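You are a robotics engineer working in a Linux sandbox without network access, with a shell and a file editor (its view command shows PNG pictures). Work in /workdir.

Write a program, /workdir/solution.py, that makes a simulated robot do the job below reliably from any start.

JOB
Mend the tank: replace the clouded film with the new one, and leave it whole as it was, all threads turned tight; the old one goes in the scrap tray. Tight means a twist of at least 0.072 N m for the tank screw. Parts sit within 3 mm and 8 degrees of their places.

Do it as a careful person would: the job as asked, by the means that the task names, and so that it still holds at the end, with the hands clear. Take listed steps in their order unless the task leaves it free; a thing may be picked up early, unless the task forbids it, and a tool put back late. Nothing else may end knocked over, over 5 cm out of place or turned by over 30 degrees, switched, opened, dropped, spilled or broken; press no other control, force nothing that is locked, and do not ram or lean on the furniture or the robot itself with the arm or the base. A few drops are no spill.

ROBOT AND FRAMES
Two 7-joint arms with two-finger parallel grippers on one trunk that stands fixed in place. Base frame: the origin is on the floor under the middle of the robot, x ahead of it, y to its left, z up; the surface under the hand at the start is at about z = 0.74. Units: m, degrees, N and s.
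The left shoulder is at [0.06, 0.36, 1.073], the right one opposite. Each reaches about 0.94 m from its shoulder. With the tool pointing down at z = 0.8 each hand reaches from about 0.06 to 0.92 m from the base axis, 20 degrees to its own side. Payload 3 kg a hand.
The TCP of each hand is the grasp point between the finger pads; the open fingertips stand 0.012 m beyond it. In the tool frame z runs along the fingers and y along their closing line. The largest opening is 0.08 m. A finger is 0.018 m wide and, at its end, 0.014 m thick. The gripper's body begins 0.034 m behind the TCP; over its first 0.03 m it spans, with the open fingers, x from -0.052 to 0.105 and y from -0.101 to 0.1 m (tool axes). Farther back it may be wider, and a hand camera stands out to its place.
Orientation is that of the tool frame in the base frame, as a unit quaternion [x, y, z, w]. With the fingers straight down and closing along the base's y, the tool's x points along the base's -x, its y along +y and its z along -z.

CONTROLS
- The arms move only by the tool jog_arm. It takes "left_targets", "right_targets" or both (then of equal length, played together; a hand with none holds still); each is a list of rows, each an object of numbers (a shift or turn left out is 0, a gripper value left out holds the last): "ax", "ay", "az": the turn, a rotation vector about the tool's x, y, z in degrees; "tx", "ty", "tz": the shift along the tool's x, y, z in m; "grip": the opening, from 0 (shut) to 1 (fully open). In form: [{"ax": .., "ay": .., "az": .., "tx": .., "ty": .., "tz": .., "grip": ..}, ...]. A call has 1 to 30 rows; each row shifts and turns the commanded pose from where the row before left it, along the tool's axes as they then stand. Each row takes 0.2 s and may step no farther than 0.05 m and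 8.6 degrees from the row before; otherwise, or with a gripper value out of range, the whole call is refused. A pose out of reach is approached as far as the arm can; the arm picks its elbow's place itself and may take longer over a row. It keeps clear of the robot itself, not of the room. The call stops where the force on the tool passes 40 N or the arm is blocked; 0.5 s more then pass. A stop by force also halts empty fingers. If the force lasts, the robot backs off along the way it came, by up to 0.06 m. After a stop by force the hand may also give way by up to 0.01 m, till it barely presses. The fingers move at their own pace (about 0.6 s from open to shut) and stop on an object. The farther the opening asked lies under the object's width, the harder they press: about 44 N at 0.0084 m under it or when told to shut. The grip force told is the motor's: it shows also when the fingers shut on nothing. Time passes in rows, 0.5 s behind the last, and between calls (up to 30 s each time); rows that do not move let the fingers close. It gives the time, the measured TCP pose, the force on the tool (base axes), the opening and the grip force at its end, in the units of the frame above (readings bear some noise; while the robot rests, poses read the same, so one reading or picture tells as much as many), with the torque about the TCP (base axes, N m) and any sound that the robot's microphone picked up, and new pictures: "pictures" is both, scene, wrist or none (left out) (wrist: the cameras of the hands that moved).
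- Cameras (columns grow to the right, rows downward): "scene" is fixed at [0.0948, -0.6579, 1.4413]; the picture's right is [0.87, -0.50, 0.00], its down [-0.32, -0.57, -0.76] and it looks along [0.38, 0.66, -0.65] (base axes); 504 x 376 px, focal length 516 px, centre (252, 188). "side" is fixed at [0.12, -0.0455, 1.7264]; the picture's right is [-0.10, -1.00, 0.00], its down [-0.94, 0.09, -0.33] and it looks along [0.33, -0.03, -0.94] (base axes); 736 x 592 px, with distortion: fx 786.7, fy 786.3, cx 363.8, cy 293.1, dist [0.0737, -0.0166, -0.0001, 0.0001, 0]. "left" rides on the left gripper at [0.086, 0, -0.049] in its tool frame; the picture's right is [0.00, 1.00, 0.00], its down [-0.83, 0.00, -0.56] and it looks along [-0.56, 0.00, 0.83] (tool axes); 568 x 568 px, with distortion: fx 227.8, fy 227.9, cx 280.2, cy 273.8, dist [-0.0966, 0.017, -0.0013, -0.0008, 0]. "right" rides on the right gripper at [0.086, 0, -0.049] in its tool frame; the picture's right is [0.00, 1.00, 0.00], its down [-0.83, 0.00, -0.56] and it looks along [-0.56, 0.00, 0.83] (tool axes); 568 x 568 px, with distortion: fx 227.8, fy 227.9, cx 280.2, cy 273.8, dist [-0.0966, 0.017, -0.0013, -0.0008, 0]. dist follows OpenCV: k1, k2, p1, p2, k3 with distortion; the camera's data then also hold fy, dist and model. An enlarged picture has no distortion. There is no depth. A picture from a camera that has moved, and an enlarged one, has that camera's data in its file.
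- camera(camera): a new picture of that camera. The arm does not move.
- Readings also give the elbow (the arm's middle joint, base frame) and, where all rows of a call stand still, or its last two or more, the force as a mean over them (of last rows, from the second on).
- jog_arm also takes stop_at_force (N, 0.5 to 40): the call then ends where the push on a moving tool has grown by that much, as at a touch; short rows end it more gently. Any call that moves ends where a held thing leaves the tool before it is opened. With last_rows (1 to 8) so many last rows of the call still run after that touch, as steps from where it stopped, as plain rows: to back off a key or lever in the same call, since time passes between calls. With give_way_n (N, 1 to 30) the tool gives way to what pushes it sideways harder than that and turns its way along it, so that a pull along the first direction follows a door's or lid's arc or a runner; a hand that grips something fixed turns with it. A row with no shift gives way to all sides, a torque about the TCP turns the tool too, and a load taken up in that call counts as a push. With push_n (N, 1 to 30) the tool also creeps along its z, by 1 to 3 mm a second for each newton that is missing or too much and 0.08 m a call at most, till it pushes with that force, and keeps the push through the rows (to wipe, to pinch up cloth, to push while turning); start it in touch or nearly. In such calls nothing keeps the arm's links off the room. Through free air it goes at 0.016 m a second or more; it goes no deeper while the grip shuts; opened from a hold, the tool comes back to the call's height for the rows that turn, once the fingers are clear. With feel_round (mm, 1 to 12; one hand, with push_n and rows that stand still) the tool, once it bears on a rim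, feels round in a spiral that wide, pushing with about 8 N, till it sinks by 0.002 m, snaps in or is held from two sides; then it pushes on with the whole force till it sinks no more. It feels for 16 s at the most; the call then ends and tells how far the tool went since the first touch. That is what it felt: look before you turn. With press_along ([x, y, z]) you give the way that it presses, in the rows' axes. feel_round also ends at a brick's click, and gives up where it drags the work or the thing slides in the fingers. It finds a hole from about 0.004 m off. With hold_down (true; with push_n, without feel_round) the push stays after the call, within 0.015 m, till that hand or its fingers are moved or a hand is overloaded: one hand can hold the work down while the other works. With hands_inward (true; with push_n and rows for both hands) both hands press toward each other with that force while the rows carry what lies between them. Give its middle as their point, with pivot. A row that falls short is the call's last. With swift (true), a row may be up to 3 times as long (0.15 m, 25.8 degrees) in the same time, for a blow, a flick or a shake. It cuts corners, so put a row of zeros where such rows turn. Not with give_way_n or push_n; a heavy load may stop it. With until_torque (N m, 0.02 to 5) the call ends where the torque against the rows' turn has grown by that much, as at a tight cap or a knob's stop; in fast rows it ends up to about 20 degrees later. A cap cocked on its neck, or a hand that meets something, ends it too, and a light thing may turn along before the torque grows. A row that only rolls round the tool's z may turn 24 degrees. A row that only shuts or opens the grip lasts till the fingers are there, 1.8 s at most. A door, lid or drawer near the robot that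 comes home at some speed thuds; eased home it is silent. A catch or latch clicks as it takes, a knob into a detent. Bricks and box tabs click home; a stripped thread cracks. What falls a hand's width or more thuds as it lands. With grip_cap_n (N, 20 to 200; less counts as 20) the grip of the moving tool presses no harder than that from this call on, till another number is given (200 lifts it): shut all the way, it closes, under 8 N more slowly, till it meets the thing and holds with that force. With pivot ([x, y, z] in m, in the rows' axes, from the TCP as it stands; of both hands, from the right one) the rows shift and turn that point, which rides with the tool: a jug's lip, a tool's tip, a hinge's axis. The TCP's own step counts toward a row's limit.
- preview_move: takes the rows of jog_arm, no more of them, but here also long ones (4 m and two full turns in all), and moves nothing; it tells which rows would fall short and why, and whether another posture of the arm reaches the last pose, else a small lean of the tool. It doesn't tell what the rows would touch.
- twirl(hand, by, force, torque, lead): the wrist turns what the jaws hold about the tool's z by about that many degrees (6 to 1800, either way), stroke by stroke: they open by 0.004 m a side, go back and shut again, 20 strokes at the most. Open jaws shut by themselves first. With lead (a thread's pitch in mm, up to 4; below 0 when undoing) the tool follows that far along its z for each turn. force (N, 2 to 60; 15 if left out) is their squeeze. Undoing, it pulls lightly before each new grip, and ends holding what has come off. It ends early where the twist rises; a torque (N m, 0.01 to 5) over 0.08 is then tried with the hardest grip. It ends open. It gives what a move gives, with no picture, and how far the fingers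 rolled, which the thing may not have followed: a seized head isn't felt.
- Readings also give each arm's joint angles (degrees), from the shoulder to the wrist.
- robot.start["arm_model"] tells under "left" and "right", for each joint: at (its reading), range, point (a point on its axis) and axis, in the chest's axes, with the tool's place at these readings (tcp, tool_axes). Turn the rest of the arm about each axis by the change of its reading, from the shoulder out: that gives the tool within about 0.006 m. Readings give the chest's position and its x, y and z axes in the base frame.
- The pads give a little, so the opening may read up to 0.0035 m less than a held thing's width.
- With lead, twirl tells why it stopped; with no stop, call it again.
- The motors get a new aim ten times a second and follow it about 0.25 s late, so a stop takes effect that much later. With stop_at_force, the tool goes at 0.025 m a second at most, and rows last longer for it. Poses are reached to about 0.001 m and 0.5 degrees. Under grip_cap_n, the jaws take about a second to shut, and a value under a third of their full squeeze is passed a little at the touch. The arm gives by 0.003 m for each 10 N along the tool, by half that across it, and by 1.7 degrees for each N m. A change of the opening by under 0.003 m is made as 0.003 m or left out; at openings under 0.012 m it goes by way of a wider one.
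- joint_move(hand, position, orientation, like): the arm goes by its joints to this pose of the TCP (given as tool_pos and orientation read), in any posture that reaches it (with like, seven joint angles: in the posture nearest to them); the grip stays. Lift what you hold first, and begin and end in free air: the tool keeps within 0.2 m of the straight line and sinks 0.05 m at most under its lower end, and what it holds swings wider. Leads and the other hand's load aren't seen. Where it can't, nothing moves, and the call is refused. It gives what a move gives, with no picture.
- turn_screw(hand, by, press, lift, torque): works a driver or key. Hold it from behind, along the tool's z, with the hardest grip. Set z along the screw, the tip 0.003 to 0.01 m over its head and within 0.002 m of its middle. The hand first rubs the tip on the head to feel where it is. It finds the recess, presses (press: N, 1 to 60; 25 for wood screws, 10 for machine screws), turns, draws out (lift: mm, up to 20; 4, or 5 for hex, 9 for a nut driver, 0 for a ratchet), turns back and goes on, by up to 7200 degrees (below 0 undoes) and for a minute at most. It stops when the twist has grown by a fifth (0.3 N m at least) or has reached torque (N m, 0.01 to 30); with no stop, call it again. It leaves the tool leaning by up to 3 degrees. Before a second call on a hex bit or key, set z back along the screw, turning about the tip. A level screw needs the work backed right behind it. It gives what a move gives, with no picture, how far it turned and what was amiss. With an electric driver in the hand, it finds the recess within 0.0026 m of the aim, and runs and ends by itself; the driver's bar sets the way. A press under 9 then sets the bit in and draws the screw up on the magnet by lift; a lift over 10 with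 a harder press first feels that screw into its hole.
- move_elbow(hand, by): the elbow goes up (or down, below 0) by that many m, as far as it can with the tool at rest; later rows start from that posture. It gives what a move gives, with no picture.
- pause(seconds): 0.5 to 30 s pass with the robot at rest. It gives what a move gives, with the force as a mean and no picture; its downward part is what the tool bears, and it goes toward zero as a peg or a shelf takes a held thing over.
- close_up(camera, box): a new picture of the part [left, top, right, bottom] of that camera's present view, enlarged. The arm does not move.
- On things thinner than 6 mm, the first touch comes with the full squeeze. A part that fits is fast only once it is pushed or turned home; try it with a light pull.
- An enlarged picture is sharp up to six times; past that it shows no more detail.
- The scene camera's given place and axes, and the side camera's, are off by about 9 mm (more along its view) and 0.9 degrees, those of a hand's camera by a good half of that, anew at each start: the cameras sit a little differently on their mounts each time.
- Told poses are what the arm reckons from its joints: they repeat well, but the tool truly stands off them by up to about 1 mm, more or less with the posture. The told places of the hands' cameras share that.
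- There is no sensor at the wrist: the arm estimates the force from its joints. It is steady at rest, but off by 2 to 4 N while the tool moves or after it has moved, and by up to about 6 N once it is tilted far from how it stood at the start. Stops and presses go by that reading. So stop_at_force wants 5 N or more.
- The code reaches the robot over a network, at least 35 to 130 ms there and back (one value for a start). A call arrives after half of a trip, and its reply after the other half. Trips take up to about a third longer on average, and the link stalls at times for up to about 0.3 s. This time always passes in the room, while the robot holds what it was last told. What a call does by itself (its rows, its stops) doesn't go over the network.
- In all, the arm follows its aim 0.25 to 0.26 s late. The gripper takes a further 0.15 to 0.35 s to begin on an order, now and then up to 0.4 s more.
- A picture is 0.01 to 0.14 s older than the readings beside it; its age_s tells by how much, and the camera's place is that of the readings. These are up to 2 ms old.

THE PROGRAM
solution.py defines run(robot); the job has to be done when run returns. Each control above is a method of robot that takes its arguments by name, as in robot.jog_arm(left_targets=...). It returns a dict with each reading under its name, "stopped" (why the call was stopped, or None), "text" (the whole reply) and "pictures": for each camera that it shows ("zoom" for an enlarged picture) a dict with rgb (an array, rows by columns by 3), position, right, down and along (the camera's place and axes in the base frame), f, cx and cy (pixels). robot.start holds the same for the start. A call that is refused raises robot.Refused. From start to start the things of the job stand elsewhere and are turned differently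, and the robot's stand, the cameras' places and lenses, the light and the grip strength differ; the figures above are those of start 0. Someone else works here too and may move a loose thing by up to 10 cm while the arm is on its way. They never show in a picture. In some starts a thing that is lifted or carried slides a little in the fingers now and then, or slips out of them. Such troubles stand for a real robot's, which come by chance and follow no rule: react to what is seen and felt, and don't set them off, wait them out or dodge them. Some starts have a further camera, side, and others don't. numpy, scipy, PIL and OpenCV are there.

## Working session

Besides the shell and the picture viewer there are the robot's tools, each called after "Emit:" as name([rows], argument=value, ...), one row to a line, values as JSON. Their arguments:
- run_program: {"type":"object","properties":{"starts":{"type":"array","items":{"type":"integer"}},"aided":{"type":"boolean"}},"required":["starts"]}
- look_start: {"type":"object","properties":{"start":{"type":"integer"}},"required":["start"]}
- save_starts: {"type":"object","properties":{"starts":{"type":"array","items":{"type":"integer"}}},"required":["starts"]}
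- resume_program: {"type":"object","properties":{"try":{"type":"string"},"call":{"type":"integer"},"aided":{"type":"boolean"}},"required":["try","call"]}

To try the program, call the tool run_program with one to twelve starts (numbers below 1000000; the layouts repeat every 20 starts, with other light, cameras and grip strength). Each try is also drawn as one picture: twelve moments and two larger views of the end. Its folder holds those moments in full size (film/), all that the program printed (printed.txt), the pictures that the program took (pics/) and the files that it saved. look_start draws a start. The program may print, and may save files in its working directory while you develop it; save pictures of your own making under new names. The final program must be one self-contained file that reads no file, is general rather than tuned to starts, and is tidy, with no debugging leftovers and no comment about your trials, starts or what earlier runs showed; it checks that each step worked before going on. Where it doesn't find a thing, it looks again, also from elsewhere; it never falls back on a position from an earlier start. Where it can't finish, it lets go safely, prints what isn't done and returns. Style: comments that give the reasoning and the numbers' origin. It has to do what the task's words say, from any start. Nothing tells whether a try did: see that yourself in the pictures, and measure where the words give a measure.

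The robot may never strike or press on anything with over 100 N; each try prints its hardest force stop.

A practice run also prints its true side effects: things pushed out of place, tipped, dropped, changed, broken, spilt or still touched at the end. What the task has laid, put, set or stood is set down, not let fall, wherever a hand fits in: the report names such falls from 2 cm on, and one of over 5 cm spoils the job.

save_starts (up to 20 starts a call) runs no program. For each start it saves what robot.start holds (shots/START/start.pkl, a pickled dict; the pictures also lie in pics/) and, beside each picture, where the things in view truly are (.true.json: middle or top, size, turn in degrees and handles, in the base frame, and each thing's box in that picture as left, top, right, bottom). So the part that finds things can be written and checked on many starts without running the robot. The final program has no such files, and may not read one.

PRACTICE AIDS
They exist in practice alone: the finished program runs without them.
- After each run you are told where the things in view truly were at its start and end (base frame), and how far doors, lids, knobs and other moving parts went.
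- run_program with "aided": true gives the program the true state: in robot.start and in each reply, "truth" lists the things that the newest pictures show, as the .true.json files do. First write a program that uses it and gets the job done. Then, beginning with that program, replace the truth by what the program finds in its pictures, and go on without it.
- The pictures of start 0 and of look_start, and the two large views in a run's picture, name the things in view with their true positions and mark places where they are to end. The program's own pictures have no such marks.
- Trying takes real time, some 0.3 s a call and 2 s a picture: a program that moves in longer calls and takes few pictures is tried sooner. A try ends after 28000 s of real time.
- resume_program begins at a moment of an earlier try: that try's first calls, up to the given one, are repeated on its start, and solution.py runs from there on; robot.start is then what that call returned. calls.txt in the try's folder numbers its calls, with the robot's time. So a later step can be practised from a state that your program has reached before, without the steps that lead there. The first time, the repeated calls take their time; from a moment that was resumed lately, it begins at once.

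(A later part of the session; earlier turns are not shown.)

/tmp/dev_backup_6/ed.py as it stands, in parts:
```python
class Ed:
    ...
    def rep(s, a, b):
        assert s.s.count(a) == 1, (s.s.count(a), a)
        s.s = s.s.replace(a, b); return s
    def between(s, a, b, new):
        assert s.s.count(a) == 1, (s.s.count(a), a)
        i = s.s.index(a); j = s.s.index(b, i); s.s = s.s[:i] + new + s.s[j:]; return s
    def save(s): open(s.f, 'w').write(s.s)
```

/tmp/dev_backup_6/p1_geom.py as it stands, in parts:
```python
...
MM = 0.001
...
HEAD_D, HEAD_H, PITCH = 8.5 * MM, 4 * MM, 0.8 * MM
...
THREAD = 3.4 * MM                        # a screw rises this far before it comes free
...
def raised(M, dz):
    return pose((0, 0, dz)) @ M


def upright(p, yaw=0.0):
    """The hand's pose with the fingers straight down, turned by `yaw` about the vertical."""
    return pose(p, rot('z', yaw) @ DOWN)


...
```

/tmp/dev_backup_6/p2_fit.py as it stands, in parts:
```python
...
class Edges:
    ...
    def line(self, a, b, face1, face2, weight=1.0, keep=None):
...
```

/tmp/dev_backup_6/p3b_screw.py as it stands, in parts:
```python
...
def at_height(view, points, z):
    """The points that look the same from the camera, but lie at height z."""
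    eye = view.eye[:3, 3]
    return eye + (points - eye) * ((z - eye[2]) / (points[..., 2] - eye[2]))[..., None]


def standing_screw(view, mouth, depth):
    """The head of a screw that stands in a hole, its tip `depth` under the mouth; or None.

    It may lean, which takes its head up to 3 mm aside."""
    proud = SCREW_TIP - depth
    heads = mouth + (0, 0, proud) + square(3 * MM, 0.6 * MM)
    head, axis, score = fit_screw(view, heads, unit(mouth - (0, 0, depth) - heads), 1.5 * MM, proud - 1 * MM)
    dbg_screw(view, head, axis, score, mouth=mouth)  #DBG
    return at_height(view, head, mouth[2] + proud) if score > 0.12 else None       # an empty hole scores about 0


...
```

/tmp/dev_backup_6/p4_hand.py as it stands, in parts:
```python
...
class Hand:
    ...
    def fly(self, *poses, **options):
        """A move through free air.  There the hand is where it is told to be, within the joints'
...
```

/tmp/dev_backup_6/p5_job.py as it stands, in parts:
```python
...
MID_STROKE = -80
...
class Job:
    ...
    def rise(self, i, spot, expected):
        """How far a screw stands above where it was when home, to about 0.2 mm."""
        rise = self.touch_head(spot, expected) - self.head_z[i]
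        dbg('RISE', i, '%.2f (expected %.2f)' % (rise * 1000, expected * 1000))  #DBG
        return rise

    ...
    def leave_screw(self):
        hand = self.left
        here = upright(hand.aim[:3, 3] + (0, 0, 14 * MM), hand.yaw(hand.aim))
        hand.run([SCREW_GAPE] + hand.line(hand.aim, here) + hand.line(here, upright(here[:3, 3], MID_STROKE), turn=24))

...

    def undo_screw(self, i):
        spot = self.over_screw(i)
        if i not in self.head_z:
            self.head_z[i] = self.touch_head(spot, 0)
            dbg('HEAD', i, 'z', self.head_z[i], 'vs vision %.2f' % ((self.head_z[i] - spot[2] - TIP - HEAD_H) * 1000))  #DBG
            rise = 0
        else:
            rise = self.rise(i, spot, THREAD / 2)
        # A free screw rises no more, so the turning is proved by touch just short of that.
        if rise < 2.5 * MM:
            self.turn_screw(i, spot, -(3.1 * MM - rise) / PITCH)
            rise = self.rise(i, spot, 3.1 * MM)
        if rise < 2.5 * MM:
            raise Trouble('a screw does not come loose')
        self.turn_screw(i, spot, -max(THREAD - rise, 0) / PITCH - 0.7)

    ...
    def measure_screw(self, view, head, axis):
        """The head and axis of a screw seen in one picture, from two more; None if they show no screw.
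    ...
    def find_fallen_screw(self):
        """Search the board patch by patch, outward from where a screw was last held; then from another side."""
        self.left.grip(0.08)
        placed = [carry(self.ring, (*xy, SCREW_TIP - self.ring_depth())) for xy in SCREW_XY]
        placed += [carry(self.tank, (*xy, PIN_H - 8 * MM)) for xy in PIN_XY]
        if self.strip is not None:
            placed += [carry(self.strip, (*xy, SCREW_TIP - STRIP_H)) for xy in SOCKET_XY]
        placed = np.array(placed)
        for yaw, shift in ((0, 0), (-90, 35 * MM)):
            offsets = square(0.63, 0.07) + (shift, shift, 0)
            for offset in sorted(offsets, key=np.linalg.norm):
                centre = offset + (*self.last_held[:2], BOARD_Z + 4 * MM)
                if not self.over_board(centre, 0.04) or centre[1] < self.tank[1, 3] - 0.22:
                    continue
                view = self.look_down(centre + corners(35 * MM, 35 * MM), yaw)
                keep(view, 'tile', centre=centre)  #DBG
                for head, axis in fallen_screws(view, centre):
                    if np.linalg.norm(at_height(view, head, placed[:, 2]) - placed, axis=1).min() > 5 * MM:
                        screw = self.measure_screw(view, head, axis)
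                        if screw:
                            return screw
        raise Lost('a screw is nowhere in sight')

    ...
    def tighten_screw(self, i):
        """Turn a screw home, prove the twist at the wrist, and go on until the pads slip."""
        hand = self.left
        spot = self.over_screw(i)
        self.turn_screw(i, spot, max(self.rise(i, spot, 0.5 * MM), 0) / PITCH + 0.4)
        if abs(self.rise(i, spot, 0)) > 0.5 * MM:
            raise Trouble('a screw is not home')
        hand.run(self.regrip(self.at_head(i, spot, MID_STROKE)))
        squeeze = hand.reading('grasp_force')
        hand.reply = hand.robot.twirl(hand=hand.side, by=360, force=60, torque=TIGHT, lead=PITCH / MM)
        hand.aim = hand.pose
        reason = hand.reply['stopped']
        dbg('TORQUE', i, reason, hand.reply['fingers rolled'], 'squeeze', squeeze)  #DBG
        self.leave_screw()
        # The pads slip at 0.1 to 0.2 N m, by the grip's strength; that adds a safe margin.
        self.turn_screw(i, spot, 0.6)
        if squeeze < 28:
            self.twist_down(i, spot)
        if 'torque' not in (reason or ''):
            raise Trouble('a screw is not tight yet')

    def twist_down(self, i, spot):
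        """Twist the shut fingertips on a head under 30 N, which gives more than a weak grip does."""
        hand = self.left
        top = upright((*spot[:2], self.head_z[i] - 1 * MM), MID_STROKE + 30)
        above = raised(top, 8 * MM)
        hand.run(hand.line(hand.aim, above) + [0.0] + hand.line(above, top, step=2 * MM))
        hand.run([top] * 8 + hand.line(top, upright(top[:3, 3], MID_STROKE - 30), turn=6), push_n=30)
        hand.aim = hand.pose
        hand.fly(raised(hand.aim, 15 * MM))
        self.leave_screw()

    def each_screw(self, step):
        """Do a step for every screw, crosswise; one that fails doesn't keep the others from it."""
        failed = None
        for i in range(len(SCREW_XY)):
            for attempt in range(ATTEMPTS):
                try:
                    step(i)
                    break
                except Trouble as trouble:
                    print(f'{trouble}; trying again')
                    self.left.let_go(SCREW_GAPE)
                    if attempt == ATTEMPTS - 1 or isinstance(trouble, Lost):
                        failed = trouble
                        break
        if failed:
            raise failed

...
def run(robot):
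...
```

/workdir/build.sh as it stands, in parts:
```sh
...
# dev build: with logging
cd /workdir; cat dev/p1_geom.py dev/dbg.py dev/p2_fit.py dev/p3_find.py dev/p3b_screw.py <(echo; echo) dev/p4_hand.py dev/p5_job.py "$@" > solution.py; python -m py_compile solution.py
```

```bash
cd /workdir && python - <<'EOF'
import sys; sys.path.insert(0,'dev')
from ed import Ed
Ed('dev/p3b_screw.py').rep("""    return at_height(view, head, mouth[2] + proud) if score > 0.12 else None       # an empty hole scores about 0
""", """    # A standing screw scores 0.25 to 0.45; the bare hole's rim, or a screw lying beside it, 0.16 at the most.
    return at_height(view, head, mouth[2] + proud) if score > 0.2 else None
""").save()
e = Ed('dev/p5_job.py')
e.rep("""        placed = np.array(placed)
""", """        placed = np.array(placed)

        def is_placed(view, head, axis):
            apart = np.linalg.norm(at_height(view, head, placed[:, 2]) - placed, axis=1)
            return abs(axis[2]) > 0.8 and apart.min() < 5 * MM
""").rep("""                    if np.linalg.norm(at_height(view, head, placed[:, 2]) - placed, axis=1).min() > 5 * MM:
                        screw = self.measure_screw(view, head, axis)
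                        if screw:
                            return screw
""", """                    screw = None if is_placed(view, head, axis) else self.measure_screw(view, head, axis)
                    if screw and not is_placed(view, *screw):
                        return screw
""").rep("""        if abs(self.rise(i, spot, 0)) > 0.5 * MM:""", """        if abs(self.rise(i, spot, 0)) > PITCH:""")
e.rep("""            rise = self.rise(i, spot, THREAD / 2)
""", """            rise = self.rise(i, spot, THREAD / 2)
            if rise < PITCH:
                self.twist_head(i, spot, -60)
""").rep("""        \"\"\"How far a screw stands above where it was when home, to about 0.2 mm.\"\"\"""", """        \"\"\"How far a screw stands above where it was when home, to about 0.3 mm.\"\"\"""")
e.rep("self.twist_down(i, spot)", "self.twist_head(i, spot, 60)")
e.between("    def twist_down(self, i, spot):", "    def each_screw(self, step):", "")
e.rep("""    def undo_screw(self, i):""", '''    def twist_head(self, i, spot, degrees):
        """Twist the shut fingertips on a head under 30 N, which gives more torque than a weak grip does."""
        hand = self.left
        top = upright((*spot[:2], self.head_z[i] - 1 * MM), MID_STROKE + degrees / 2)
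        above = raised(top, 8 * MM)
        hand.run(hand.line(hand.aim, above) + [0.0] + hand.line(above, top, step=2 * MM))
        hand.run([top] * 8 + hand.line(top, upright(top[:3, 3], MID_STROKE - degrees / 2), turn=6), push_n=30)
        hand.aim = hand.pose
        hand.fly(raised(hand.aim, 15 * MM))
        self.leave_screw()

    def undo_screw(self, i):''').save()
EOF
cat dev/ed.py; grep -n "def each_screw" -B6 -A3 dev/p5_job.py; ./build.sh; n=$(grep -n "no longer where" runs/037_start21/log.txt | cut -d: -f1); sed -n "$((n-22)),$((n+12))p" runs/037_start21/log.txt | sed -E 's/ +/ /g; s/M \[[^]]*\] //; s/paint.*//; s/J7.*//; s/\[ /[/g; s/err \[[^]]*\] //; s/\((tanksc|clouded|bluecl|resint),[^)]*\),?//g' | cut -c1-150
```

```text
class Ed:
    def __init__(s, f): s.f = f; s.s = open(f).read()
    def rep(s, a, b):
        assert s.s.count(a) == 1, (s.s.count(a), a)
        s.s = s.s.replace(a, b); return s
    def between(s, a, b, new):
        assert s.s.count(a) == 1, (s.s.count(a), a)
        i = s.s.index(a); j = s.s.index(b, i); s.s = s.s[:i] + new + s.s[j:]; return s
    def save(s): open(s.f, 'w').write(s.s)
605-        self.turn_screw(i, spot, 0.6)
606-        if squeeze < 28:
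607-            self.twist_head(i, spot, 60)
608-        if 'torque' not in (reason or ''):
609-            raise Trouble('a screw is not tight yet')
610-
611:    def each_screw(self, step):
612-        """Do a step for every screw, crosswise; one that fails doesn't keep the others from it."""
613-        failed = None
614-        for i in range(len(SCREW_XY)):
[179 441] AIM clouded film [-0.13 0.26 19.35 0.06 0.03 0.09]
[180 444] r 11 {'stop_at_force': 8} at [695.7 -204. 766. ] yaw 0 F [-0.3 3.2 5.6] open 25.6/25 
[182 445] truth []
[182 445] fit clouded_film share 0.93 pose [596.96 -201.79 757.52] head 179.73 tilt 0.22 moved [0.06 -0.25 0.27 0.23 -0.15 -0.21] 
[182 445] LANDED clouded film True [-0.16 -0.21 1.33 0.17 -0.13 -0. ]
[183 446] r 1 at [695.5 -204.1 765.9] yaw 0 F [-0.7 3. 2.8] open 39.7/0 
[184 447] r 1 at [695.6 -204.3 788.5] yaw 0 F [-0.7 2.7 1.2] open 39.7/0 
[186 448] fit clouded_film share 0.94 pose [596.7 -202.42 756.98] head 179.84 tilt 0.24 moved [0.09 0.42 0.78 -0.09 0.23 0.1 ] 
[187 451] r 9 at [599.2 -201.9 970.8] yaw 0 F [-0.9 -0.9 0.2] open 39.7/0 
[191 453] fit scrap_tray share 1.00 pose [599.63 -201.89 771.1 ] head -0.28 tilt 0.23 moved [1.63 1.11 0.1 -0.03 -0.22 -0.28] 
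[192 456] r 10 at [379.8 -372.8 1050. ] yaw 0 F [1.6 2.2 2.6] open 39.7/0 
[192 456] STEP fit the new film
[193 460] l 10 at [578.5 247.4 970.4] yaw 0 F [-1.9 -0.9 -0.5] open 29.4/0 
[197 462] fit new_film share 0.95 pose [546.31 229.82 759.47] head -108.95 tilt 5.05 moved [-1.27 1.08 -0.53 -4.8 -1.59 -0.39] 
[197 462] GRIPS [(-19, np.float64(0.1)), (-19, np.float64(0.1)), (-199, np.float64(0.65)), (-199, np.float64(0.65))]
[198 463] l 1 at [578.5 247.4 970.4] yaw 0 F [-1.9 -1. -0.4] open 11.5/0 
[199 469] l 25 at [628.9 131. 817.2] yaw -180 F [-1.8 -0.4 2.2] open 11.5/0 
[201 470] truth [(film,[0.587,0.233,0.762],-108.0,4)]
[201 470] fit tank_body share 0.95 pose [629.69 28.33 776.04] head 89.56 tilt 0.09 moved [1.14 -0.35 1.07 0.09 0.02 -0.46] 
[202 472] l 1 at [629.6 130.9 816.9] yaw -180 F [-1.5 0.2 1.1] open 11.5/0 
[203 477] l 24 at [513.8 130.9 801.9] yaw -19 F [-1.1 -0.3 1.3] open 11.5/0 
[205 478] fit new_film share 0.31 pose [550.13 223.68 764.74] head -112.46 tilt 3.81 moved [4.71 5.16 5.59 4.03 -1.99 -3.61] 
[205 478] PRINT the new film is no longer where it was; looking again
[206 479] l 1 at [513.8 131. 801.4] yaw -19 F [-1.3 -0.8 0.7] open 11.5/0 
[207 480] l 1 at [513.3 131.4 840.6] yaw -19 F [-1.6 -0.7 0. ] open 11.5/0 
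[209 481] fit new_film share 0.32 pose [556.48 223.23 765.95] head -108.88 tilt 3.85 moved [3.11 11.18 7.35 1.26 0.08 0.08] 
[210 484] l 8 at [546.6 229.7 969.9] yaw 0 F [-2.2 -1.2 0.5] open 11.5/0 
[214 486] fit new_film share 0.90 pose [587.08 233.42 757.79] head -108.27 tilt 3.79 moved [-1.57 3.1 -2.21 -3.61 -1.14 -0.53] 
[214 486] SITS [204.76 44.19 -21.25 3.76 0.58 -17.86]
[214 486] GRIPS [(-18, np.float64(0.1)), (-198, np.float64(0.64)), (-18, np.float64(4.28)), (-198, np.float64(4.82))]
[215 487] l 1 at [546.6 229.6 969.9] yaw 0 F [-2.4 -1.2 0.4] open 11.5/0 
[216 489] l 7 at [630.9 131.5 818.3] yaw -0 F [-0.8 0.6 2.1] open 11.5/0 
[218 490] fit tank_body share 0.95 pose [628.62 27.52 774.99] head 89.76 tilt 0.09 moved [-0.81 1.07 -1.05 -0.05 -0.07 0.2 ] 
[219 491] l 1 at [630.7 132. 818.1] yaw -0 F [-0.5 0.1 0.2] open 11.5/0 
[220 493] l 9 at [620.8 332.1 794.2] yaw -18 F [-2.3 -0.2 0.4] open 11.5/0 
```

Emit:
run_program(starts=[20,30,39,40,41,42,43,44,45,46,47,48], aided=true)

```text
start 20: the program ran to its end; ended at 1200 s after 595 calls; force stops 0; side effects: none; picture: runs/041_start20/film.png
truly, at the start (base frame, m): film middle [0.438, 0.14, 0.765], turned 82.0 degrees; blue clamp ring middle [0.53, -0.075, 0.782], turned -90.0 degrees; tank screw middle [0.483, -0.025, 0.78], turned -90.0 degrees; tank screw middle [0.483, -0.125, 0.78], turned -90.0 degrees; tank screw middle [0.577, -0.025, 0.78], turned -90.0 degrees; tank screw middle [0.577, -0.125, 0.78], turned -90.0 degrees; clouded film middle [0.53, -0.075, 0.783], turned -90.0 degrees; scrap tray top [0.5, -0.305, 0.753], turned 90.0 degrees; scrap tray middle [0.5, -0.305, 0.76], turned -90.0 degrees; stubby screwdriver middle [0.335, -0.242, 0.797], turned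 95.0 degrees; resin tank leaflet middle [0.747, -0.097, 0.873], turned -92.0 degrees; resin tank body middle [0.53, -0.075, 0.769], turned -90.0 degrees; resin tank parts board middle [0.46, -0.075, 0.759], turned -90.0 degrees; teal work t-shirt middle [0.799, 0.315, 0.781], its own corners (two of the hem, then the upper outer ends) [[0.843, 0.451, 0.742], [0.817, 0.315, 0.741], [0.722, 0.401, 0.743], [0.878, 0.385, 0.741]], the middle of its top edge [0.79, 0.176, 0.749], 13% lying open; folded teal t-shirt middle [0.477, 0.441, 0.769], turned -89.0 degrees; folded teal t-shirt middle [0.494, 0.446, 0.749], turned -91.0 degrees
truly, at the end (base frame, m): film middle [0.53, -0.073, 0.783], turned -90.0 degrees; blue clamp ring middle [0.53, -0.073, 0.782], turned -90.0 degrees; tank screw middle [0.483, -0.023, 0.78], turned -164.0 degrees; tank screw middle [0.483, -0.123, 0.78], turned -154.0 degrees; tank screw middle [0.577, -0.024, 0.78], turned -126.0 degrees; tank screw middle [0.577, -0.124, 0.78], turned -71.0 degrees; clouded film middle [0.501, -0.304, 0.761], turned 1.0 degrees; scrap tray top [0.499, -0.302, 0.753], turned 89.0 degrees; folded teal t-shirt middle [0.477, 0.441, 0.769], turned -89.0 degrees; stubby screwdriver middle [0.335, -0.24, 0.797], turned 95.0 degrees; folded teal t-shirt middle [0.494, 0.446, 0.749], turned -91.0 degrees; scrap tray middle [0.499, -0.302, 0.76], turned -91.0 degrees
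The tank is mended.

start 30: the program ran to its end; ended at 1311 s after 627 calls; force stops 0; side effects: none; picture: runs/041_start30/film.png
truly, at the start (base frame, m): film middle [0.513, 0.386, 0.766], turned -170.0 degrees; blue clamp ring middle [0.53, 0.125, 0.782], turned -90.0 degrees; tank screw middle [0.483, 0.175, 0.78], turned -90.0 degrees; tank screw middle [0.483, 0.075, 0.78], turned -90.0 degrees; tank screw middle [0.577, 0.175, 0.78], turned -90.0 degrees; tank screw middle [0.577, 0.075, 0.78], turned -90.0 degrees; clouded film middle [0.53, 0.125, 0.783], turned -90.0 degrees; scrap tray top [0.5, -0.105, 0.753], turned 90.0 degrees; resin tank leaflet middle [0.754, 0.112, 0.873], turned -89.0 degrees; scrap tray middle [0.5, -0.105, 0.76], turned -90.0 degrees; resin tank body middle [0.53, 0.125, 0.769], turned -90.0 degrees; stubby screwdriver middle [0.335, -0.042, 0.797], turned 95.0 degrees; resin tank parts board middle [0.46, 0.125, 0.759], turned -90.0 degrees; folded teal t-shirt middle [0.477, 0.641, 0.769], turned -89.0 degrees; folded teal t-shirt middle [0.494, 0.646, 0.749], turned -91.0 degrees; teal work t-shirt middle [0.799, 0.515, 0.781], its own corners (two of the hem, then the upper outer ends) [[0.843, 0.651, 0.742], [0.817, 0.515, 0.741], [0.722, 0.601, 0.743], [0.878, 0.585, 0.741]], the middle of its top edge [0.79, 0.376, 0.749], 13% lying open
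truly, at the end (base frame, m): film middle [0.533, 0.126, 0.783], turned 90.0 degrees; blue clamp ring middle [0.533, 0.126, 0.782], turned -90.0 degrees; tank screw middle [0.485, 0.176, 0.78], turned 163.0 degrees; tank screw middle [0.485, 0.076, 0.78], turned 157.0 degrees; tank screw middle [0.579, 0.176, 0.78], turned -54.0 degrees; tank screw middle [0.579, 0.076, 0.78], turned -45.0 degrees; clouded film middle [0.499, -0.105, 0.761], turned 0.0 degrees; scrap tray top [0.502, -0.106, 0.753], turned 89.0 degrees; folded teal t-shirt middle [0.477, 0.641, 0.769], turned -89.0 degrees; stubby screwdriver middle [0.336, -0.041, 0.797], turned 95.0 degrees; folded teal t-shirt middle [0.494, 0.646, 0.749], turned -91.0 degrees; scrap tray middle [0.502, -0.106, 0.76], turned -91.0 degrees
The tank is mended.

start 39: the program ran to its end; ended at 1273 s after 614 calls; force stops 0; side effects: none; picture: runs/041_start39/film.png
truly, at the start (base frame, m): film middle [0.45, 0.202, 0.765], turned 173.0 degrees; blue clamp ring middle [0.53, 0.025, 0.782], turned -90.0 degrees; tank screw middle [0.483, 0.075, 0.78], turned -90.0 degrees; tank screw middle [0.483, -0.025, 0.78], turned -90.0 degrees; tank screw middle [0.577, 0.075, 0.78], turned -90.0 degrees; tank screw middle [0.577, -0.025, 0.78], turned -90.0 degrees; clouded film middle [0.53, 0.025, 0.783], turned -90.0 degrees; scrap tray top [0.5, -0.205, 0.753], turned 90.0 degrees; scrap tray middle [0.5, -0.205, 0.76], turned -90.0 degrees; resin tank leaflet middle [0.758, -0.014, 0.873], turned -90.0 degrees; resin tank body middle [0.53, 0.025, 0.769], turned -90.0 degrees; stubby screwdriver middle [0.335, -0.142, 0.797], turned 95.0 degrees; teal work t-shirt middle [0.799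, 0.416, 0.781], its own corners (two of the hem, then the upper outer ends) [[0.843, 0.551, 0.742], [0.817, 0.415, 0.741], [0.722, 0.501, 0.743], [0.877, 0.485, 0.741]], the middle of its top edge [0.79, 0.276, 0.749], 13% lying open; folded teal t-shirt middle [0.476, 0.541, 0.769], turned -89.0 degrees; folded teal t-shirt middle [0.493, 0.546, 0.749], turned -91.0 degrees; resin tank parts board middle [0.46, 0.025, 0.759], turned -90.0 degrees
truly, at the end (base frame, m): film middle [0.528, 0.032, 0.783], turned 90.0 degrees; blue clamp ring middle [0.528, 0.032, 0.782], turned -90.0 degrees; tank screw middle [0.481, 0.082, 0.78], turned -66.0 degrees; tank screw middle [0.482, -0.018, 0.78], turned 42.0 degrees; tank screw middle [0.575, 0.082, 0.78], turned -57.0 degrees; tank screw middle [0.576, -0.018, 0.78], turned -26.0 degrees; clouded film middle [0.499, -0.199, 0.761], turned 0.0 degrees; scrap tray top [0.5, -0.199, 0.753], turned 90.0 degrees; folded teal t-shirt middle [0.476, 0.541, 0.769], turned -89.0 degrees; folded teal t-shirt middle [0.493, 0.546, 0.749], turned -91.0 degrees; stubby screwdriver middle [0.335, -0.136, 0.797], turned 95.0 degrees; scrap tray middle [0.5, -0.199, 0.76], turned -90.0 degrees
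The tank is mended.

start 40: the program ran to its end; ended at 1312 s after 617 calls; force stops 0; side effects: none; picture: runs/041_start40/film.png
truly, at the start (base frame, m): film middle [0.438, 0.14, 0.765], turned 82.0 degrees; blue clamp ring middle [0.53, -0.075, 0.782], turned -90.0 degrees; tank screw middle [0.483, -0.025, 0.78], turned -90.0 degrees; tank screw middle [0.483, -0.125, 0.78], turned -90.0 degrees; tank screw middle [0.577, -0.025, 0.78], turned -90.0 degrees; tank screw middle [0.577, -0.125, 0.78], turned -90.0 degrees; clouded film middle [0.53, -0.075, 0.783], turned -90.0 degrees; scrap tray top [0.5, -0.305, 0.753], turned 90.0 degrees; scrap tray middle [0.5, -0.305, 0.76], turned -90.0 degrees; resin tank leaflet middle [0.747, -0.097, 0.873], turned -92.0 degrees; resin tank body middle [0.53, -0.075, 0.769], turned -90.0 degrees; resin tank parts board middle [0.46, -0.075, 0.759], turned -90.0 degrees; stubby screwdriver middle [0.335, -0.242, 0.797], turned 95.0 degrees; teal work t-shirt middle [0.799, 0.316, 0.781], its own corners (two of the hem, then the upper outer ends) [[0.843, 0.451, 0.742], [0.817, 0.315, 0.741], [0.722, 0.401, 0.743], [0.877, 0.385, 0.741]], the middle of its top edge [0.79, 0.176, 0.749], 13% lying open; folded teal t-shirt middle [0.476, 0.441, 0.769], turned -89.0 degrees; folded teal t-shirt middle [0.494, 0.446, 0.749], turned -91.0 degrees
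truly, at the end (base frame, m): film middle [0.527, -0.073, 0.783], turned -90.0 degrees; blue clamp ring middle [0.527, -0.073, 0.782], turned -90.0 degrees; tank screw middle [0.48, -0.023, 0.78], turned -28.0 degrees; tank screw middle [0.48, -0.123, 0.78], turned -93.0 degrees; tank screw middle [0.574, -0.023, 0.78], turned -119.0 degrees; tank screw middle [0.574, -0.123, 0.78], turned 21.0 degrees; clouded film middle [0.496, -0.304, 0.761], turned 0.0 degrees; scrap tray top [0.498, -0.303, 0.753], turned 90.0 degrees; folded teal t-shirt middle [0.476, 0.441, 0.769], turned -89.0 degrees; folded teal t-shirt middle [0.494, 0.446, 0.749], turned -91.0 degrees; stubby screwdriver middle [0.333, -0.24, 0.797], turned 95.0 degrees; scrap tray middle [0.498, -0.303, 0.76], turned -90.0 degrees
The tank is mended.

start 41: the program ran to its end; ended at 1281 s after 624 calls; force stops 0; side effects: none; picture: runs/041_start41/film.png
truly, at the start (base frame, m): film middle [0.547, 0.228, 0.765], turned -109.0 degrees; blue clamp ring middle [0.63, 0.025, 0.782], turned -90.0 degrees; tank screw middle [0.583, 0.075, 0.78], turned -90.0 degrees; tank screw middle [0.583, -0.025, 0.78], turned -90.0 degrees; tank screw middle [0.677, 0.075, 0.78], turned -90.0 degrees; tank screw middle [0.677, -0.025, 0.78], turned -90.0 degrees; clouded film middle [0.63, 0.025, 0.783], turned -90.0 degrees; scrap tray top [0.6, -0.205, 0.753], turned 90.0 degrees; scrap tray middle [0.6, -0.205, 0.76], turned -90.0 degrees; stubby screwdriver middle [0.435, -0.142, 0.797], turned 95.0 degrees; resin tank body middle [0.63, 0.025, 0.769], turned -90.0 degrees; folded teal t-shirt middle [0.576, 0.541, 0.769], turned -89.0 degrees; resin tank leaflet middle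 [0.861, -0.025, 0.873], turned -84.0 degrees; resin tank parts board middle [0.56, 0.025, 0.759], turned -90.0 degrees; folded teal t-shirt middle [0.593, 0.546, 0.749], turned -91.0 degrees; teal work t-shirt middle [0.899, 0.416, 0.781], its own corners (two of the hem, then the upper outer ends) [[0.943, 0.551, 0.742], [0.917, 0.415, 0.741], [0.822, 0.502, 0.743], [0.977, 0.485, 0.741]], the middle of its top edge [0.89, 0.276, 0.749], 13% lying open
truly, at the end (base frame, m): film middle [0.628, 0.023, 0.783], turned 90.0 degrees; blue clamp ring middle [0.627, 0.023, 0.782], turned -90.0 degrees; tank screw middle [0.58, 0.073, 0.78], turned -159.0 degrees; tank screw middle [0.581, -0.027, 0.78], turned 50.0 degrees; tank screw middle [0.674, 0.073, 0.78], turned -100.0 degrees; tank screw middle [0.675, -0.027, 0.78], turned -125.0 degrees; clouded film middle [0.597, -0.207, 0.761], turned 0.0 degrees; scrap tray top [0.599, -0.206, 0.753], turned 90.0 degrees; stubby screwdriver middle [0.433, -0.143, 0.797], turned 95.0 degrees; folded teal t-shirt middle [0.576, 0.541, 0.769], turned -89.0 degrees; folded teal t-shirt middle [0.593, 0.546, 0.749], turned -91.0 degrees; scrap tray middle [0.599, -0.206, 0.76], turned -90.0 degrees
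The tank is mended.

start 42: the program ran to its end; ended at 1354 s after 621 calls; force stops 0; side effects: none; picture: runs/041_start42/film.png
truly, at the start (base frame, m): film middle [0.421, 0.352, 0.766], turned 176.0 degrees; blue clamp ring middle [0.53, 0.125, 0.782], turned -90.0 degrees; tank screw middle [0.483, 0.175, 0.78], turned -90.0 degrees; tank screw middle [0.483, 0.075, 0.78], turned -90.0 degrees; tank screw middle [0.577, 0.175, 0.78], turned -90.0 degrees; tank screw middle [0.577, 0.075, 0.78], turned -90.0 degrees; clouded film middle [0.53, 0.125, 0.783], turned -90.0 degrees; scrap tray top [0.5, -0.105, 0.753], turned 90.0 degrees; resin tank leaflet middle [0.747, 0.05, 0.873], turned -91.0 degrees; folded teal t-shirt middle [0.477, 0.641, 0.769], turned -89.0 degrees; scrap tray middle [0.5, -0.105, 0.76], turned -90.0 degrees; folded teal t-shirt middle [0.494, 0.646, 0.749], turned -91.0 degrees; resin tank body middle [0.53, 0.125, 0.769], turned -90.0 degrees; teal work t-shirt middle [0.799, 0.515, 0.781], its own corners (two of the hem, then the upper outer ends) [[0.843, 0.651, 0.742], [0.817, 0.515, 0.741], [0.722, 0.601, 0.743], [0.878, 0.585, 0.741]], the middle of its top edge [0.79, 0.376, 0.749], 13% lying open; stubby screwdriver middle [0.335, -0.042, 0.797], turned 95.0 degrees; resin tank parts board middle [0.46, 0.125, 0.759], turned -90.0 degrees
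truly, at the end (base frame, m): film middle [0.526, 0.134, 0.783], turned -90.0 degrees; blue clamp ring middle [0.526, 0.134, 0.782], turned -90.0 degrees; tank screw middle [0.479, 0.184, 0.78], turned -76.0 degrees; tank screw middle [0.479, 0.084, 0.78], turned -102.0 degrees; tank screw middle [0.573, 0.184, 0.78], turned 172.0 degrees; tank screw middle [0.573, 0.084, 0.78], turned -52.0 degrees; clouded film middle [0.501, -0.094, 0.761], turned 3.0 degrees; scrap tray top [0.494, -0.098, 0.753], turned 90.0 degrees; folded teal t-shirt middle [0.477, 0.641, 0.769], turned -89.0 degrees; folded teal t-shirt middle [0.494, 0.646, 0.749], turned -91.0 degrees; stubby screwdriver middle [0.331, -0.032, 0.797], turned 83.0 degrees; scrap tray middle [0.494, -0.098, 0.76], turned -90.0 degrees
The tank is mended.

start 43: the program ran to its end; ended at 1283 s after 630 calls; force stops 0; side effects: none; picture: runs/041_start43/film.png
truly, at the start (base frame, m): film middle [0.497, 0.114, 0.766], turned -177.0 degrees; blue clamp ring middle [0.53, -0.075, 0.782], turned -90.0 degrees; tank screw middle [0.483, -0.025, 0.78], turned -90.0 degrees; tank screw middle [0.483, -0.125, 0.78], turned -90.0 degrees; tank screw middle [0.577, -0.025, 0.78], turned -90.0 degrees; tank screw middle [0.577, -0.125, 0.78], turned -90.0 degrees; clouded film middle [0.53, -0.075, 0.783], turned -90.0 degrees; scrap tray top [0.5, -0.305, 0.753], turned 90.0 degrees; stubby screwdriver middle [0.335, -0.242, 0.797], turned 95.0 degrees; scrap tray middle [0.5, -0.305, 0.76], turned -90.0 degrees; resin tank body middle [0.53, -0.075, 0.769], turned -90.0 degrees; resin tank leaflet middle [0.755, -0.067, 0.873], turned -91.0 degrees; teal work t-shirt middle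 [0.799, 0.315, 0.781], its own corners (two of the hem, then the upper outer ends) [[0.843, 0.451, 0.742], [0.817, 0.315, 0.741], [0.722, 0.401, 0.743], [0.878, 0.385, 0.741]], the middle of its top edge [0.79, 0.176, 0.749], 13% lying open; resin tank parts board middle [0.46, -0.075, 0.759], turned -90.0 degrees; folded teal t-shirt middle [0.477, 0.441, 0.769], turned -89.0 degrees; folded teal t-shirt middle [0.494, 0.446, 0.749], turned -91.0 degrees
truly, at the end (base frame, m): film middle [0.527, -0.079, 0.783], turned 90.0 degrees; blue clamp ring middle [0.527, -0.079, 0.782], turned -90.0 degrees; tank screw middle [0.48, -0.029, 0.78], turned -27.0 degrees; tank screw middle [0.48, -0.129, 0.78], turned -85.0 degrees; tank screw middle [0.574, -0.029, 0.78], turned -123.0 degrees; tank screw middle [0.574, -0.129, 0.78], turned 119.0 degrees; clouded film middle [0.497, -0.309, 0.761], turned 0.0 degrees; scrap tray top [0.499, -0.308, 0.753], turned 90.0 degrees; folded teal t-shirt middle [0.477, 0.441, 0.769], turned -89.0 degrees; stubby screwdriver middle [0.331, -0.246, 0.797], turned 75.0 degrees; folded teal t-shirt middle [0.494, 0.446, 0.749], turned -91.0 degrees; scrap tray middle [0.499, -0.308, 0.76], turned -90.0 degrees
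The tank is mended.

start 44: the program ran to its end; ended at 1259 s after 641 calls; force stops 1, the hardest at 40 N; side effects: none; picture: runs/041_start44/film.png
truly, at the start (base frame, m): film middle [0.479, 0.207, 0.766], turned -123.0 degrees; blue clamp ring middle [0.58, -0.025, 0.782], turned -90.0 degrees; tank screw middle [0.533, 0.025, 0.78], turned -90.0 degrees; tank screw middle [0.533, -0.075, 0.78], turned -90.0 degrees; tank screw middle [0.627, 0.025, 0.78], turned -90.0 degrees; tank screw middle [0.627, -0.075, 0.78], turned -90.0 degrees; clouded film middle [0.58, -0.025, 0.783], turned -90.0 degrees; scrap tray top [0.55, -0.255, 0.753], turned 90.0 degrees; resin tank body middle [0.58, -0.025, 0.769], turned -90.0 degrees; resin tank parts board middle [0.51, -0.025, 0.759], turned -90.0 degrees; scrap tray middle [0.55, -0.255, 0.76], turned -90.0 degrees; resin tank leaflet middle [0.801, -0.045, 0.873], turned -92.0 degrees; stubby screwdriver middle [0.385, -0.192, 0.797], turned 95.0 degrees; folded teal t-shirt middle [0.526, 0.491, 0.769], turned -89.0 degrees; folded teal t-shirt middle [0.543, 0.496, 0.749], turned -91.0 degrees
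truly, at the end (base frame, m): film middle [0.584, -0.027, 0.783], turned 90.0 degrees; blue clamp ring middle [0.584, -0.027, 0.782], turned -90.0 degrees; tank screw middle [0.536, 0.023, 0.78], turned -112.0 degrees; tank screw middle [0.536, -0.077, 0.78], turned -168.0 degrees; tank screw middle [0.63, 0.023, 0.78], turned -27.0 degrees; tank screw middle [0.63, -0.077, 0.78], turned 21.0 degrees; clouded film middle [0.55, -0.262, 0.761], turned 2.0 degrees; scrap tray top [0.555, -0.255, 0.753], turned 90.0 degrees; stubby screwdriver middle [0.387, -0.193, 0.797], turned 95.0 degrees; folded teal t-shirt middle [0.526, 0.491, 0.769], turned -89.0 degrees; folded teal t-shirt middle [0.543, 0.496, 0.749], turned -91.0 degrees; scrap tray middle [0.555, -0.255, 0.76], turned -90.0 degrees
the clouded film is not seen in the hand; looking again
The tank is mended.

start 45: the program ran to its end; ended at 1316 s after 622 calls; force stops 0; side effects: none; picture: runs/041_start45/film.png
truly, at the start (base frame, m): film middle [0.513, 0.254, 0.766], turned -148.0 degrees; blue clamp ring middle [0.53, 0.025, 0.782], turned -90.0 degrees; tank screw middle [0.483, 0.075, 0.78], turned -90.0 degrees; tank screw middle [0.483, -0.025, 0.78], turned -90.0 degrees; tank screw middle [0.577, 0.075, 0.78], turned -90.0 degrees; tank screw middle [0.577, -0.025, 0.78], turned -90.0 degrees; clouded film middle [0.53, 0.025, 0.783], turned -90.0 degrees; scrap tray top [0.5, -0.205, 0.753], turned 90.0 degrees; resin tank leaflet middle [0.75, -0.013, 0.873], turned -89.0 degrees; scrap tray middle [0.5, -0.205, 0.76], turned -90.0 degrees; teal work t-shirt middle [0.799, 0.415, 0.781], its own corners (two of the hem, then the upper outer ends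) [[0.843, 0.551, 0.742], [0.817, 0.415, 0.741], [0.722, 0.501, 0.743], [0.878, 0.485, 0.741]], the middle of its top edge [0.79, 0.276, 0.749], 13% lying open; resin tank body middle [0.53, 0.025, 0.769], turned -90.0 degrees; stubby screwdriver middle [0.335, -0.142, 0.797], turned 95.0 degrees; folded teal t-shirt middle [0.477, 0.541, 0.769], turned -89.0 degrees; folded teal t-shirt middle [0.494, 0.546, 0.749], turned -91.0 degrees; resin tank parts board middle [0.46, 0.025, 0.759], turned -90.0 degrees
truly, at the end (base frame, m): film middle [0.527, 0.022, 0.783], turned 90.0 degrees; blue clamp ring middle [0.528, 0.022, 0.782], turned -90.0 degrees; tank screw middle [0.481, 0.072, 0.78], turned 174.0 degrees; tank screw middle [0.481, -0.028, 0.78], turned -44.0 degrees; tank screw middle [0.575, 0.072, 0.78], turned -59.0 degrees; tank screw middle [0.575, -0.028, 0.78], turned 120.0 degrees; clouded film middle [0.497, -0.207, 0.761], turned 0.0 degrees; scrap tray top [0.499, -0.207, 0.753], turned 90.0 degrees; folded teal t-shirt middle [0.477, 0.541, 0.769], turned -89.0 degrees; stubby screwdriver middle [0.333, -0.144, 0.797], turned 95.0 degrees; folded teal t-shirt middle [0.494, 0.546, 0.749], turned -91.0 degrees; scrap tray middle [0.499, -0.207, 0.76], turned -90.0 degrees
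The tank is mended.

start 46: the program ran to its end; ended at 1229 s after 597 calls; force stops 0; side effects: none; picture: runs/041_start46/film.png
truly, at the start (base frame, m): film middle [0.542, 0.152, 0.763], turned 78.0 degrees; blue clamp ring middle [0.53, -0.075, 0.782], turned -90.0 degrees; tank screw middle [0.483, -0.025, 0.78], turned -90.0 degrees; tank screw middle [0.483, -0.125, 0.78], turned -90.0 degrees; tank screw middle [0.577, -0.025, 0.78], turned -90.0 degrees; tank screw middle [0.577, -0.125, 0.78], turned -90.0 degrees; clouded film middle [0.53, -0.075, 0.783], turned -90.0 degrees; scrap tray top [0.5, -0.305, 0.753], turned 90.0 degrees; resin tank leaflet middle [0.748, -0.049, 0.873], turned -93.0 degrees; stubby screwdriver middle [0.335, -0.242, 0.797], turned 95.0 degrees; teal work t-shirt middle [0.799, 0.316, 0.781], its own corners (two of the hem, then the upper outer ends) [[0.843, 0.451, 0.742], [0.817, 0.315, 0.741], [0.722, 0.401, 0.743], [0.877, 0.385, 0.741]], the middle of its top edge [0.79, 0.176, 0.749], 13% lying open; scrap tray middle [0.5, -0.305, 0.76], turned -90.0 degrees; resin tank body middle [0.53, -0.075, 0.769], turned -90.0 degrees; resin tank parts board middle [0.46, -0.075, 0.759], turned -90.0 degrees; folded teal t-shirt middle [0.476, 0.441, 0.769], turned -89.0 degrees; folded teal t-shirt middle [0.494, 0.446, 0.749], turned -91.0 degrees
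truly, at the end (base frame, m): film middle [0.526, -0.069, 0.783], turned 90.0 degrees; blue clamp ring middle [0.526, -0.069, 0.782], turned -90.0 degrees; tank screw middle [0.479, -0.019, 0.78], turned -22.0 degrees; tank screw middle [0.479, -0.119, 0.78], turned -75.0 degrees; tank screw middle [0.573, -0.019, 0.78], turned -124.0 degrees; tank screw middle [0.573, -0.119, 0.78], turned -160.0 degrees; clouded film middle [0.497, -0.3, 0.761], turned 1.0 degrees; scrap tray top [0.498, -0.3, 0.753], turned 90.0 degrees; folded teal t-shirt middle [0.476, 0.441, 0.769], turned -89.0 degrees; folded teal t-shirt middle [0.494, 0.446, 0.749], turned -91.0 degrees; stubby screwdriver middle [0.332, -0.237, 0.797], turned 95.0 degrees; scrap tray middle [0.498, -0.3, 0.76], turned -90.0 degrees
The tank is mended.

start 47: the program ran to its end; ended at 1214 s after 601 calls; force stops 0; side effects: none; picture: runs/041_start47/film.png
truly, at the start (base frame, m): film middle [0.456, 0.324, 0.764], turned -179.0 degrees; blue clamp ring middle [0.53, 0.125, 0.782], turned -90.0 degrees; tank screw middle [0.483, 0.175, 0.78], turned -90.0 degrees; tank screw middle [0.483, 0.075, 0.78], turned -90.0 degrees; tank screw middle [0.577, 0.175, 0.78], turned -90.0 degrees; tank screw middle [0.577, 0.075, 0.78], turned -90.0 degrees; clouded film middle [0.53, 0.125, 0.783], turned -90.0 degrees; scrap tray top [0.5, -0.105, 0.753], turned 90.0 degrees; stubby screwdriver middle [0.335, -0.042, 0.797], turned 95.0 degrees; scrap tray middle [0.5, -0.105, 0.76], turned -90.0 degrees; resin tank body middle [0.53, 0.125, 0.769], turned -90.0 degrees; folded teal t-shirt middle [0.476, 0.641, 0.769], turned -89.0 degrees; resin tank parts board middle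 [0.46, 0.125, 0.759], turned -90.0 degrees; folded teal t-shirt middle [0.493, 0.646, 0.749], turned -91.0 degrees; teal work t-shirt middle [0.799, 0.516, 0.781], its own corners (two of the hem, then the upper outer ends) [[0.843, 0.651, 0.742], [0.817, 0.515, 0.741], [0.722, 0.601, 0.743], [0.877, 0.585, 0.741]], the middle of its top edge [0.79, 0.376, 0.749], 13% lying open; resin tank leaflet middle [0.755, 0.143, 0.873], turned -92.0 degrees
truly, at the end (base frame, m): film middle [0.529, 0.119, 0.783], turned 90.0 degrees; blue clamp ring middle [0.529, 0.119, 0.782], turned -90.0 degrees; tank screw middle [0.483, 0.17, 0.78], turned 29.0 degrees; tank screw middle [0.482, 0.07, 0.78], turned -97.0 degrees; tank screw middle [0.577, 0.169, 0.78], turned -169.0 degrees; tank screw middle [0.576, 0.069, 0.78], turned 31.0 degrees; clouded film middle [0.497, -0.109, 0.761], turned 0.0 degrees; scrap tray top [0.5, -0.109, 0.753], turned 90.0 degrees; folded teal t-shirt middle [0.476, 0.641, 0.769], turned -89.0 degrees; stubby screwdriver middle [0.335, -0.046, 0.797], turned 95.0 degrees; folded teal t-shirt middle [0.493, 0.646, 0.749], turned -91.0 degrees; scrap tray middle [0.5, -0.109, 0.76], turned -90.0 degrees
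The tank is mended.

start 48: the program ran to its end; ended at 1305 s after 652 calls; force stops 0; side effects: none; picture: runs/041_start48/film.png
truly, at the start (base frame, m): film middle [0.55, 0.309, 0.764], turned -1.0 degrees; blue clamp ring middle [0.63, 0.025, 0.782], turned -90.0 degrees; tank screw middle [0.583, 0.075, 0.78], turned -90.0 degrees; tank screw middle [0.583, -0.025, 0.78], turned -90.0 degrees; tank screw middle [0.677, 0.075, 0.78], turned -90.0 degrees; tank screw middle [0.677, -0.025, 0.78], turned -90.0 degrees; clouded film middle [0.63, 0.025, 0.783], turned -90.0 degrees; scrap tray top [0.6, -0.205, 0.753], turned 90.0 degrees; stubby screwdriver middle [0.435, -0.142, 0.797], turned 95.0 degrees; scrap tray middle [0.6, -0.205, 0.76], turned -90.0 degrees; folded teal t-shirt middle [0.576, 0.541, 0.769], turned -89.0 degrees; folded teal t-shirt middle [0.593, 0.546, 0.749], turned -91.0 degrees; resin tank body middle [0.63, 0.025, 0.769], turned -90.0 degrees; resin tank parts board middle [0.56, 0.025, 0.759], turned -90.0 degrees; teal work t-shirt middle [0.899, 0.416, 0.781], its own corners (two of the hem, then the upper outer ends) [[0.943, 0.551, 0.742], [0.917, 0.415, 0.741], [0.822, 0.502, 0.743], [0.977, 0.485, 0.741]], the middle of its top edge [0.89, 0.276, 0.749], 13% lying open; resin tank leaflet middle [0.862, 0.038, 0.873], turned -89.0 degrees
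truly, at the end (base frame, m): film middle [0.63, 0.028, 0.783], turned -90.0 degrees; blue clamp ring middle [0.63, 0.028, 0.782], turned -90.0 degrees; tank screw middle [0.583, 0.078, 0.78], turned -99.0 degrees; tank screw middle [0.583, -0.022, 0.78], turned -114.0 degrees; tank screw middle [0.677, 0.077, 0.78], turned -72.0 degrees; tank screw middle [0.677, -0.023, 0.78], turned -74.0 degrees; clouded film middle [0.598, -0.204, 0.761], turned 0.0 degrees; scrap tray top [0.6, -0.203, 0.753], turned 90.0 degrees; stubby screwdriver middle [0.435, -0.14, 0.797], turned 95.0 degrees; folded teal t-shirt middle [0.576, 0.541, 0.769], turned -89.0 degrees; folded teal t-shirt middle [0.593, 0.546, 0.749], turned -91.0 degrees; scrap tray middle [0.6, -0.203, 0.76], turned -90.0 degrees
a screw is no longer held by its head; trying again
The tank is mended.
```

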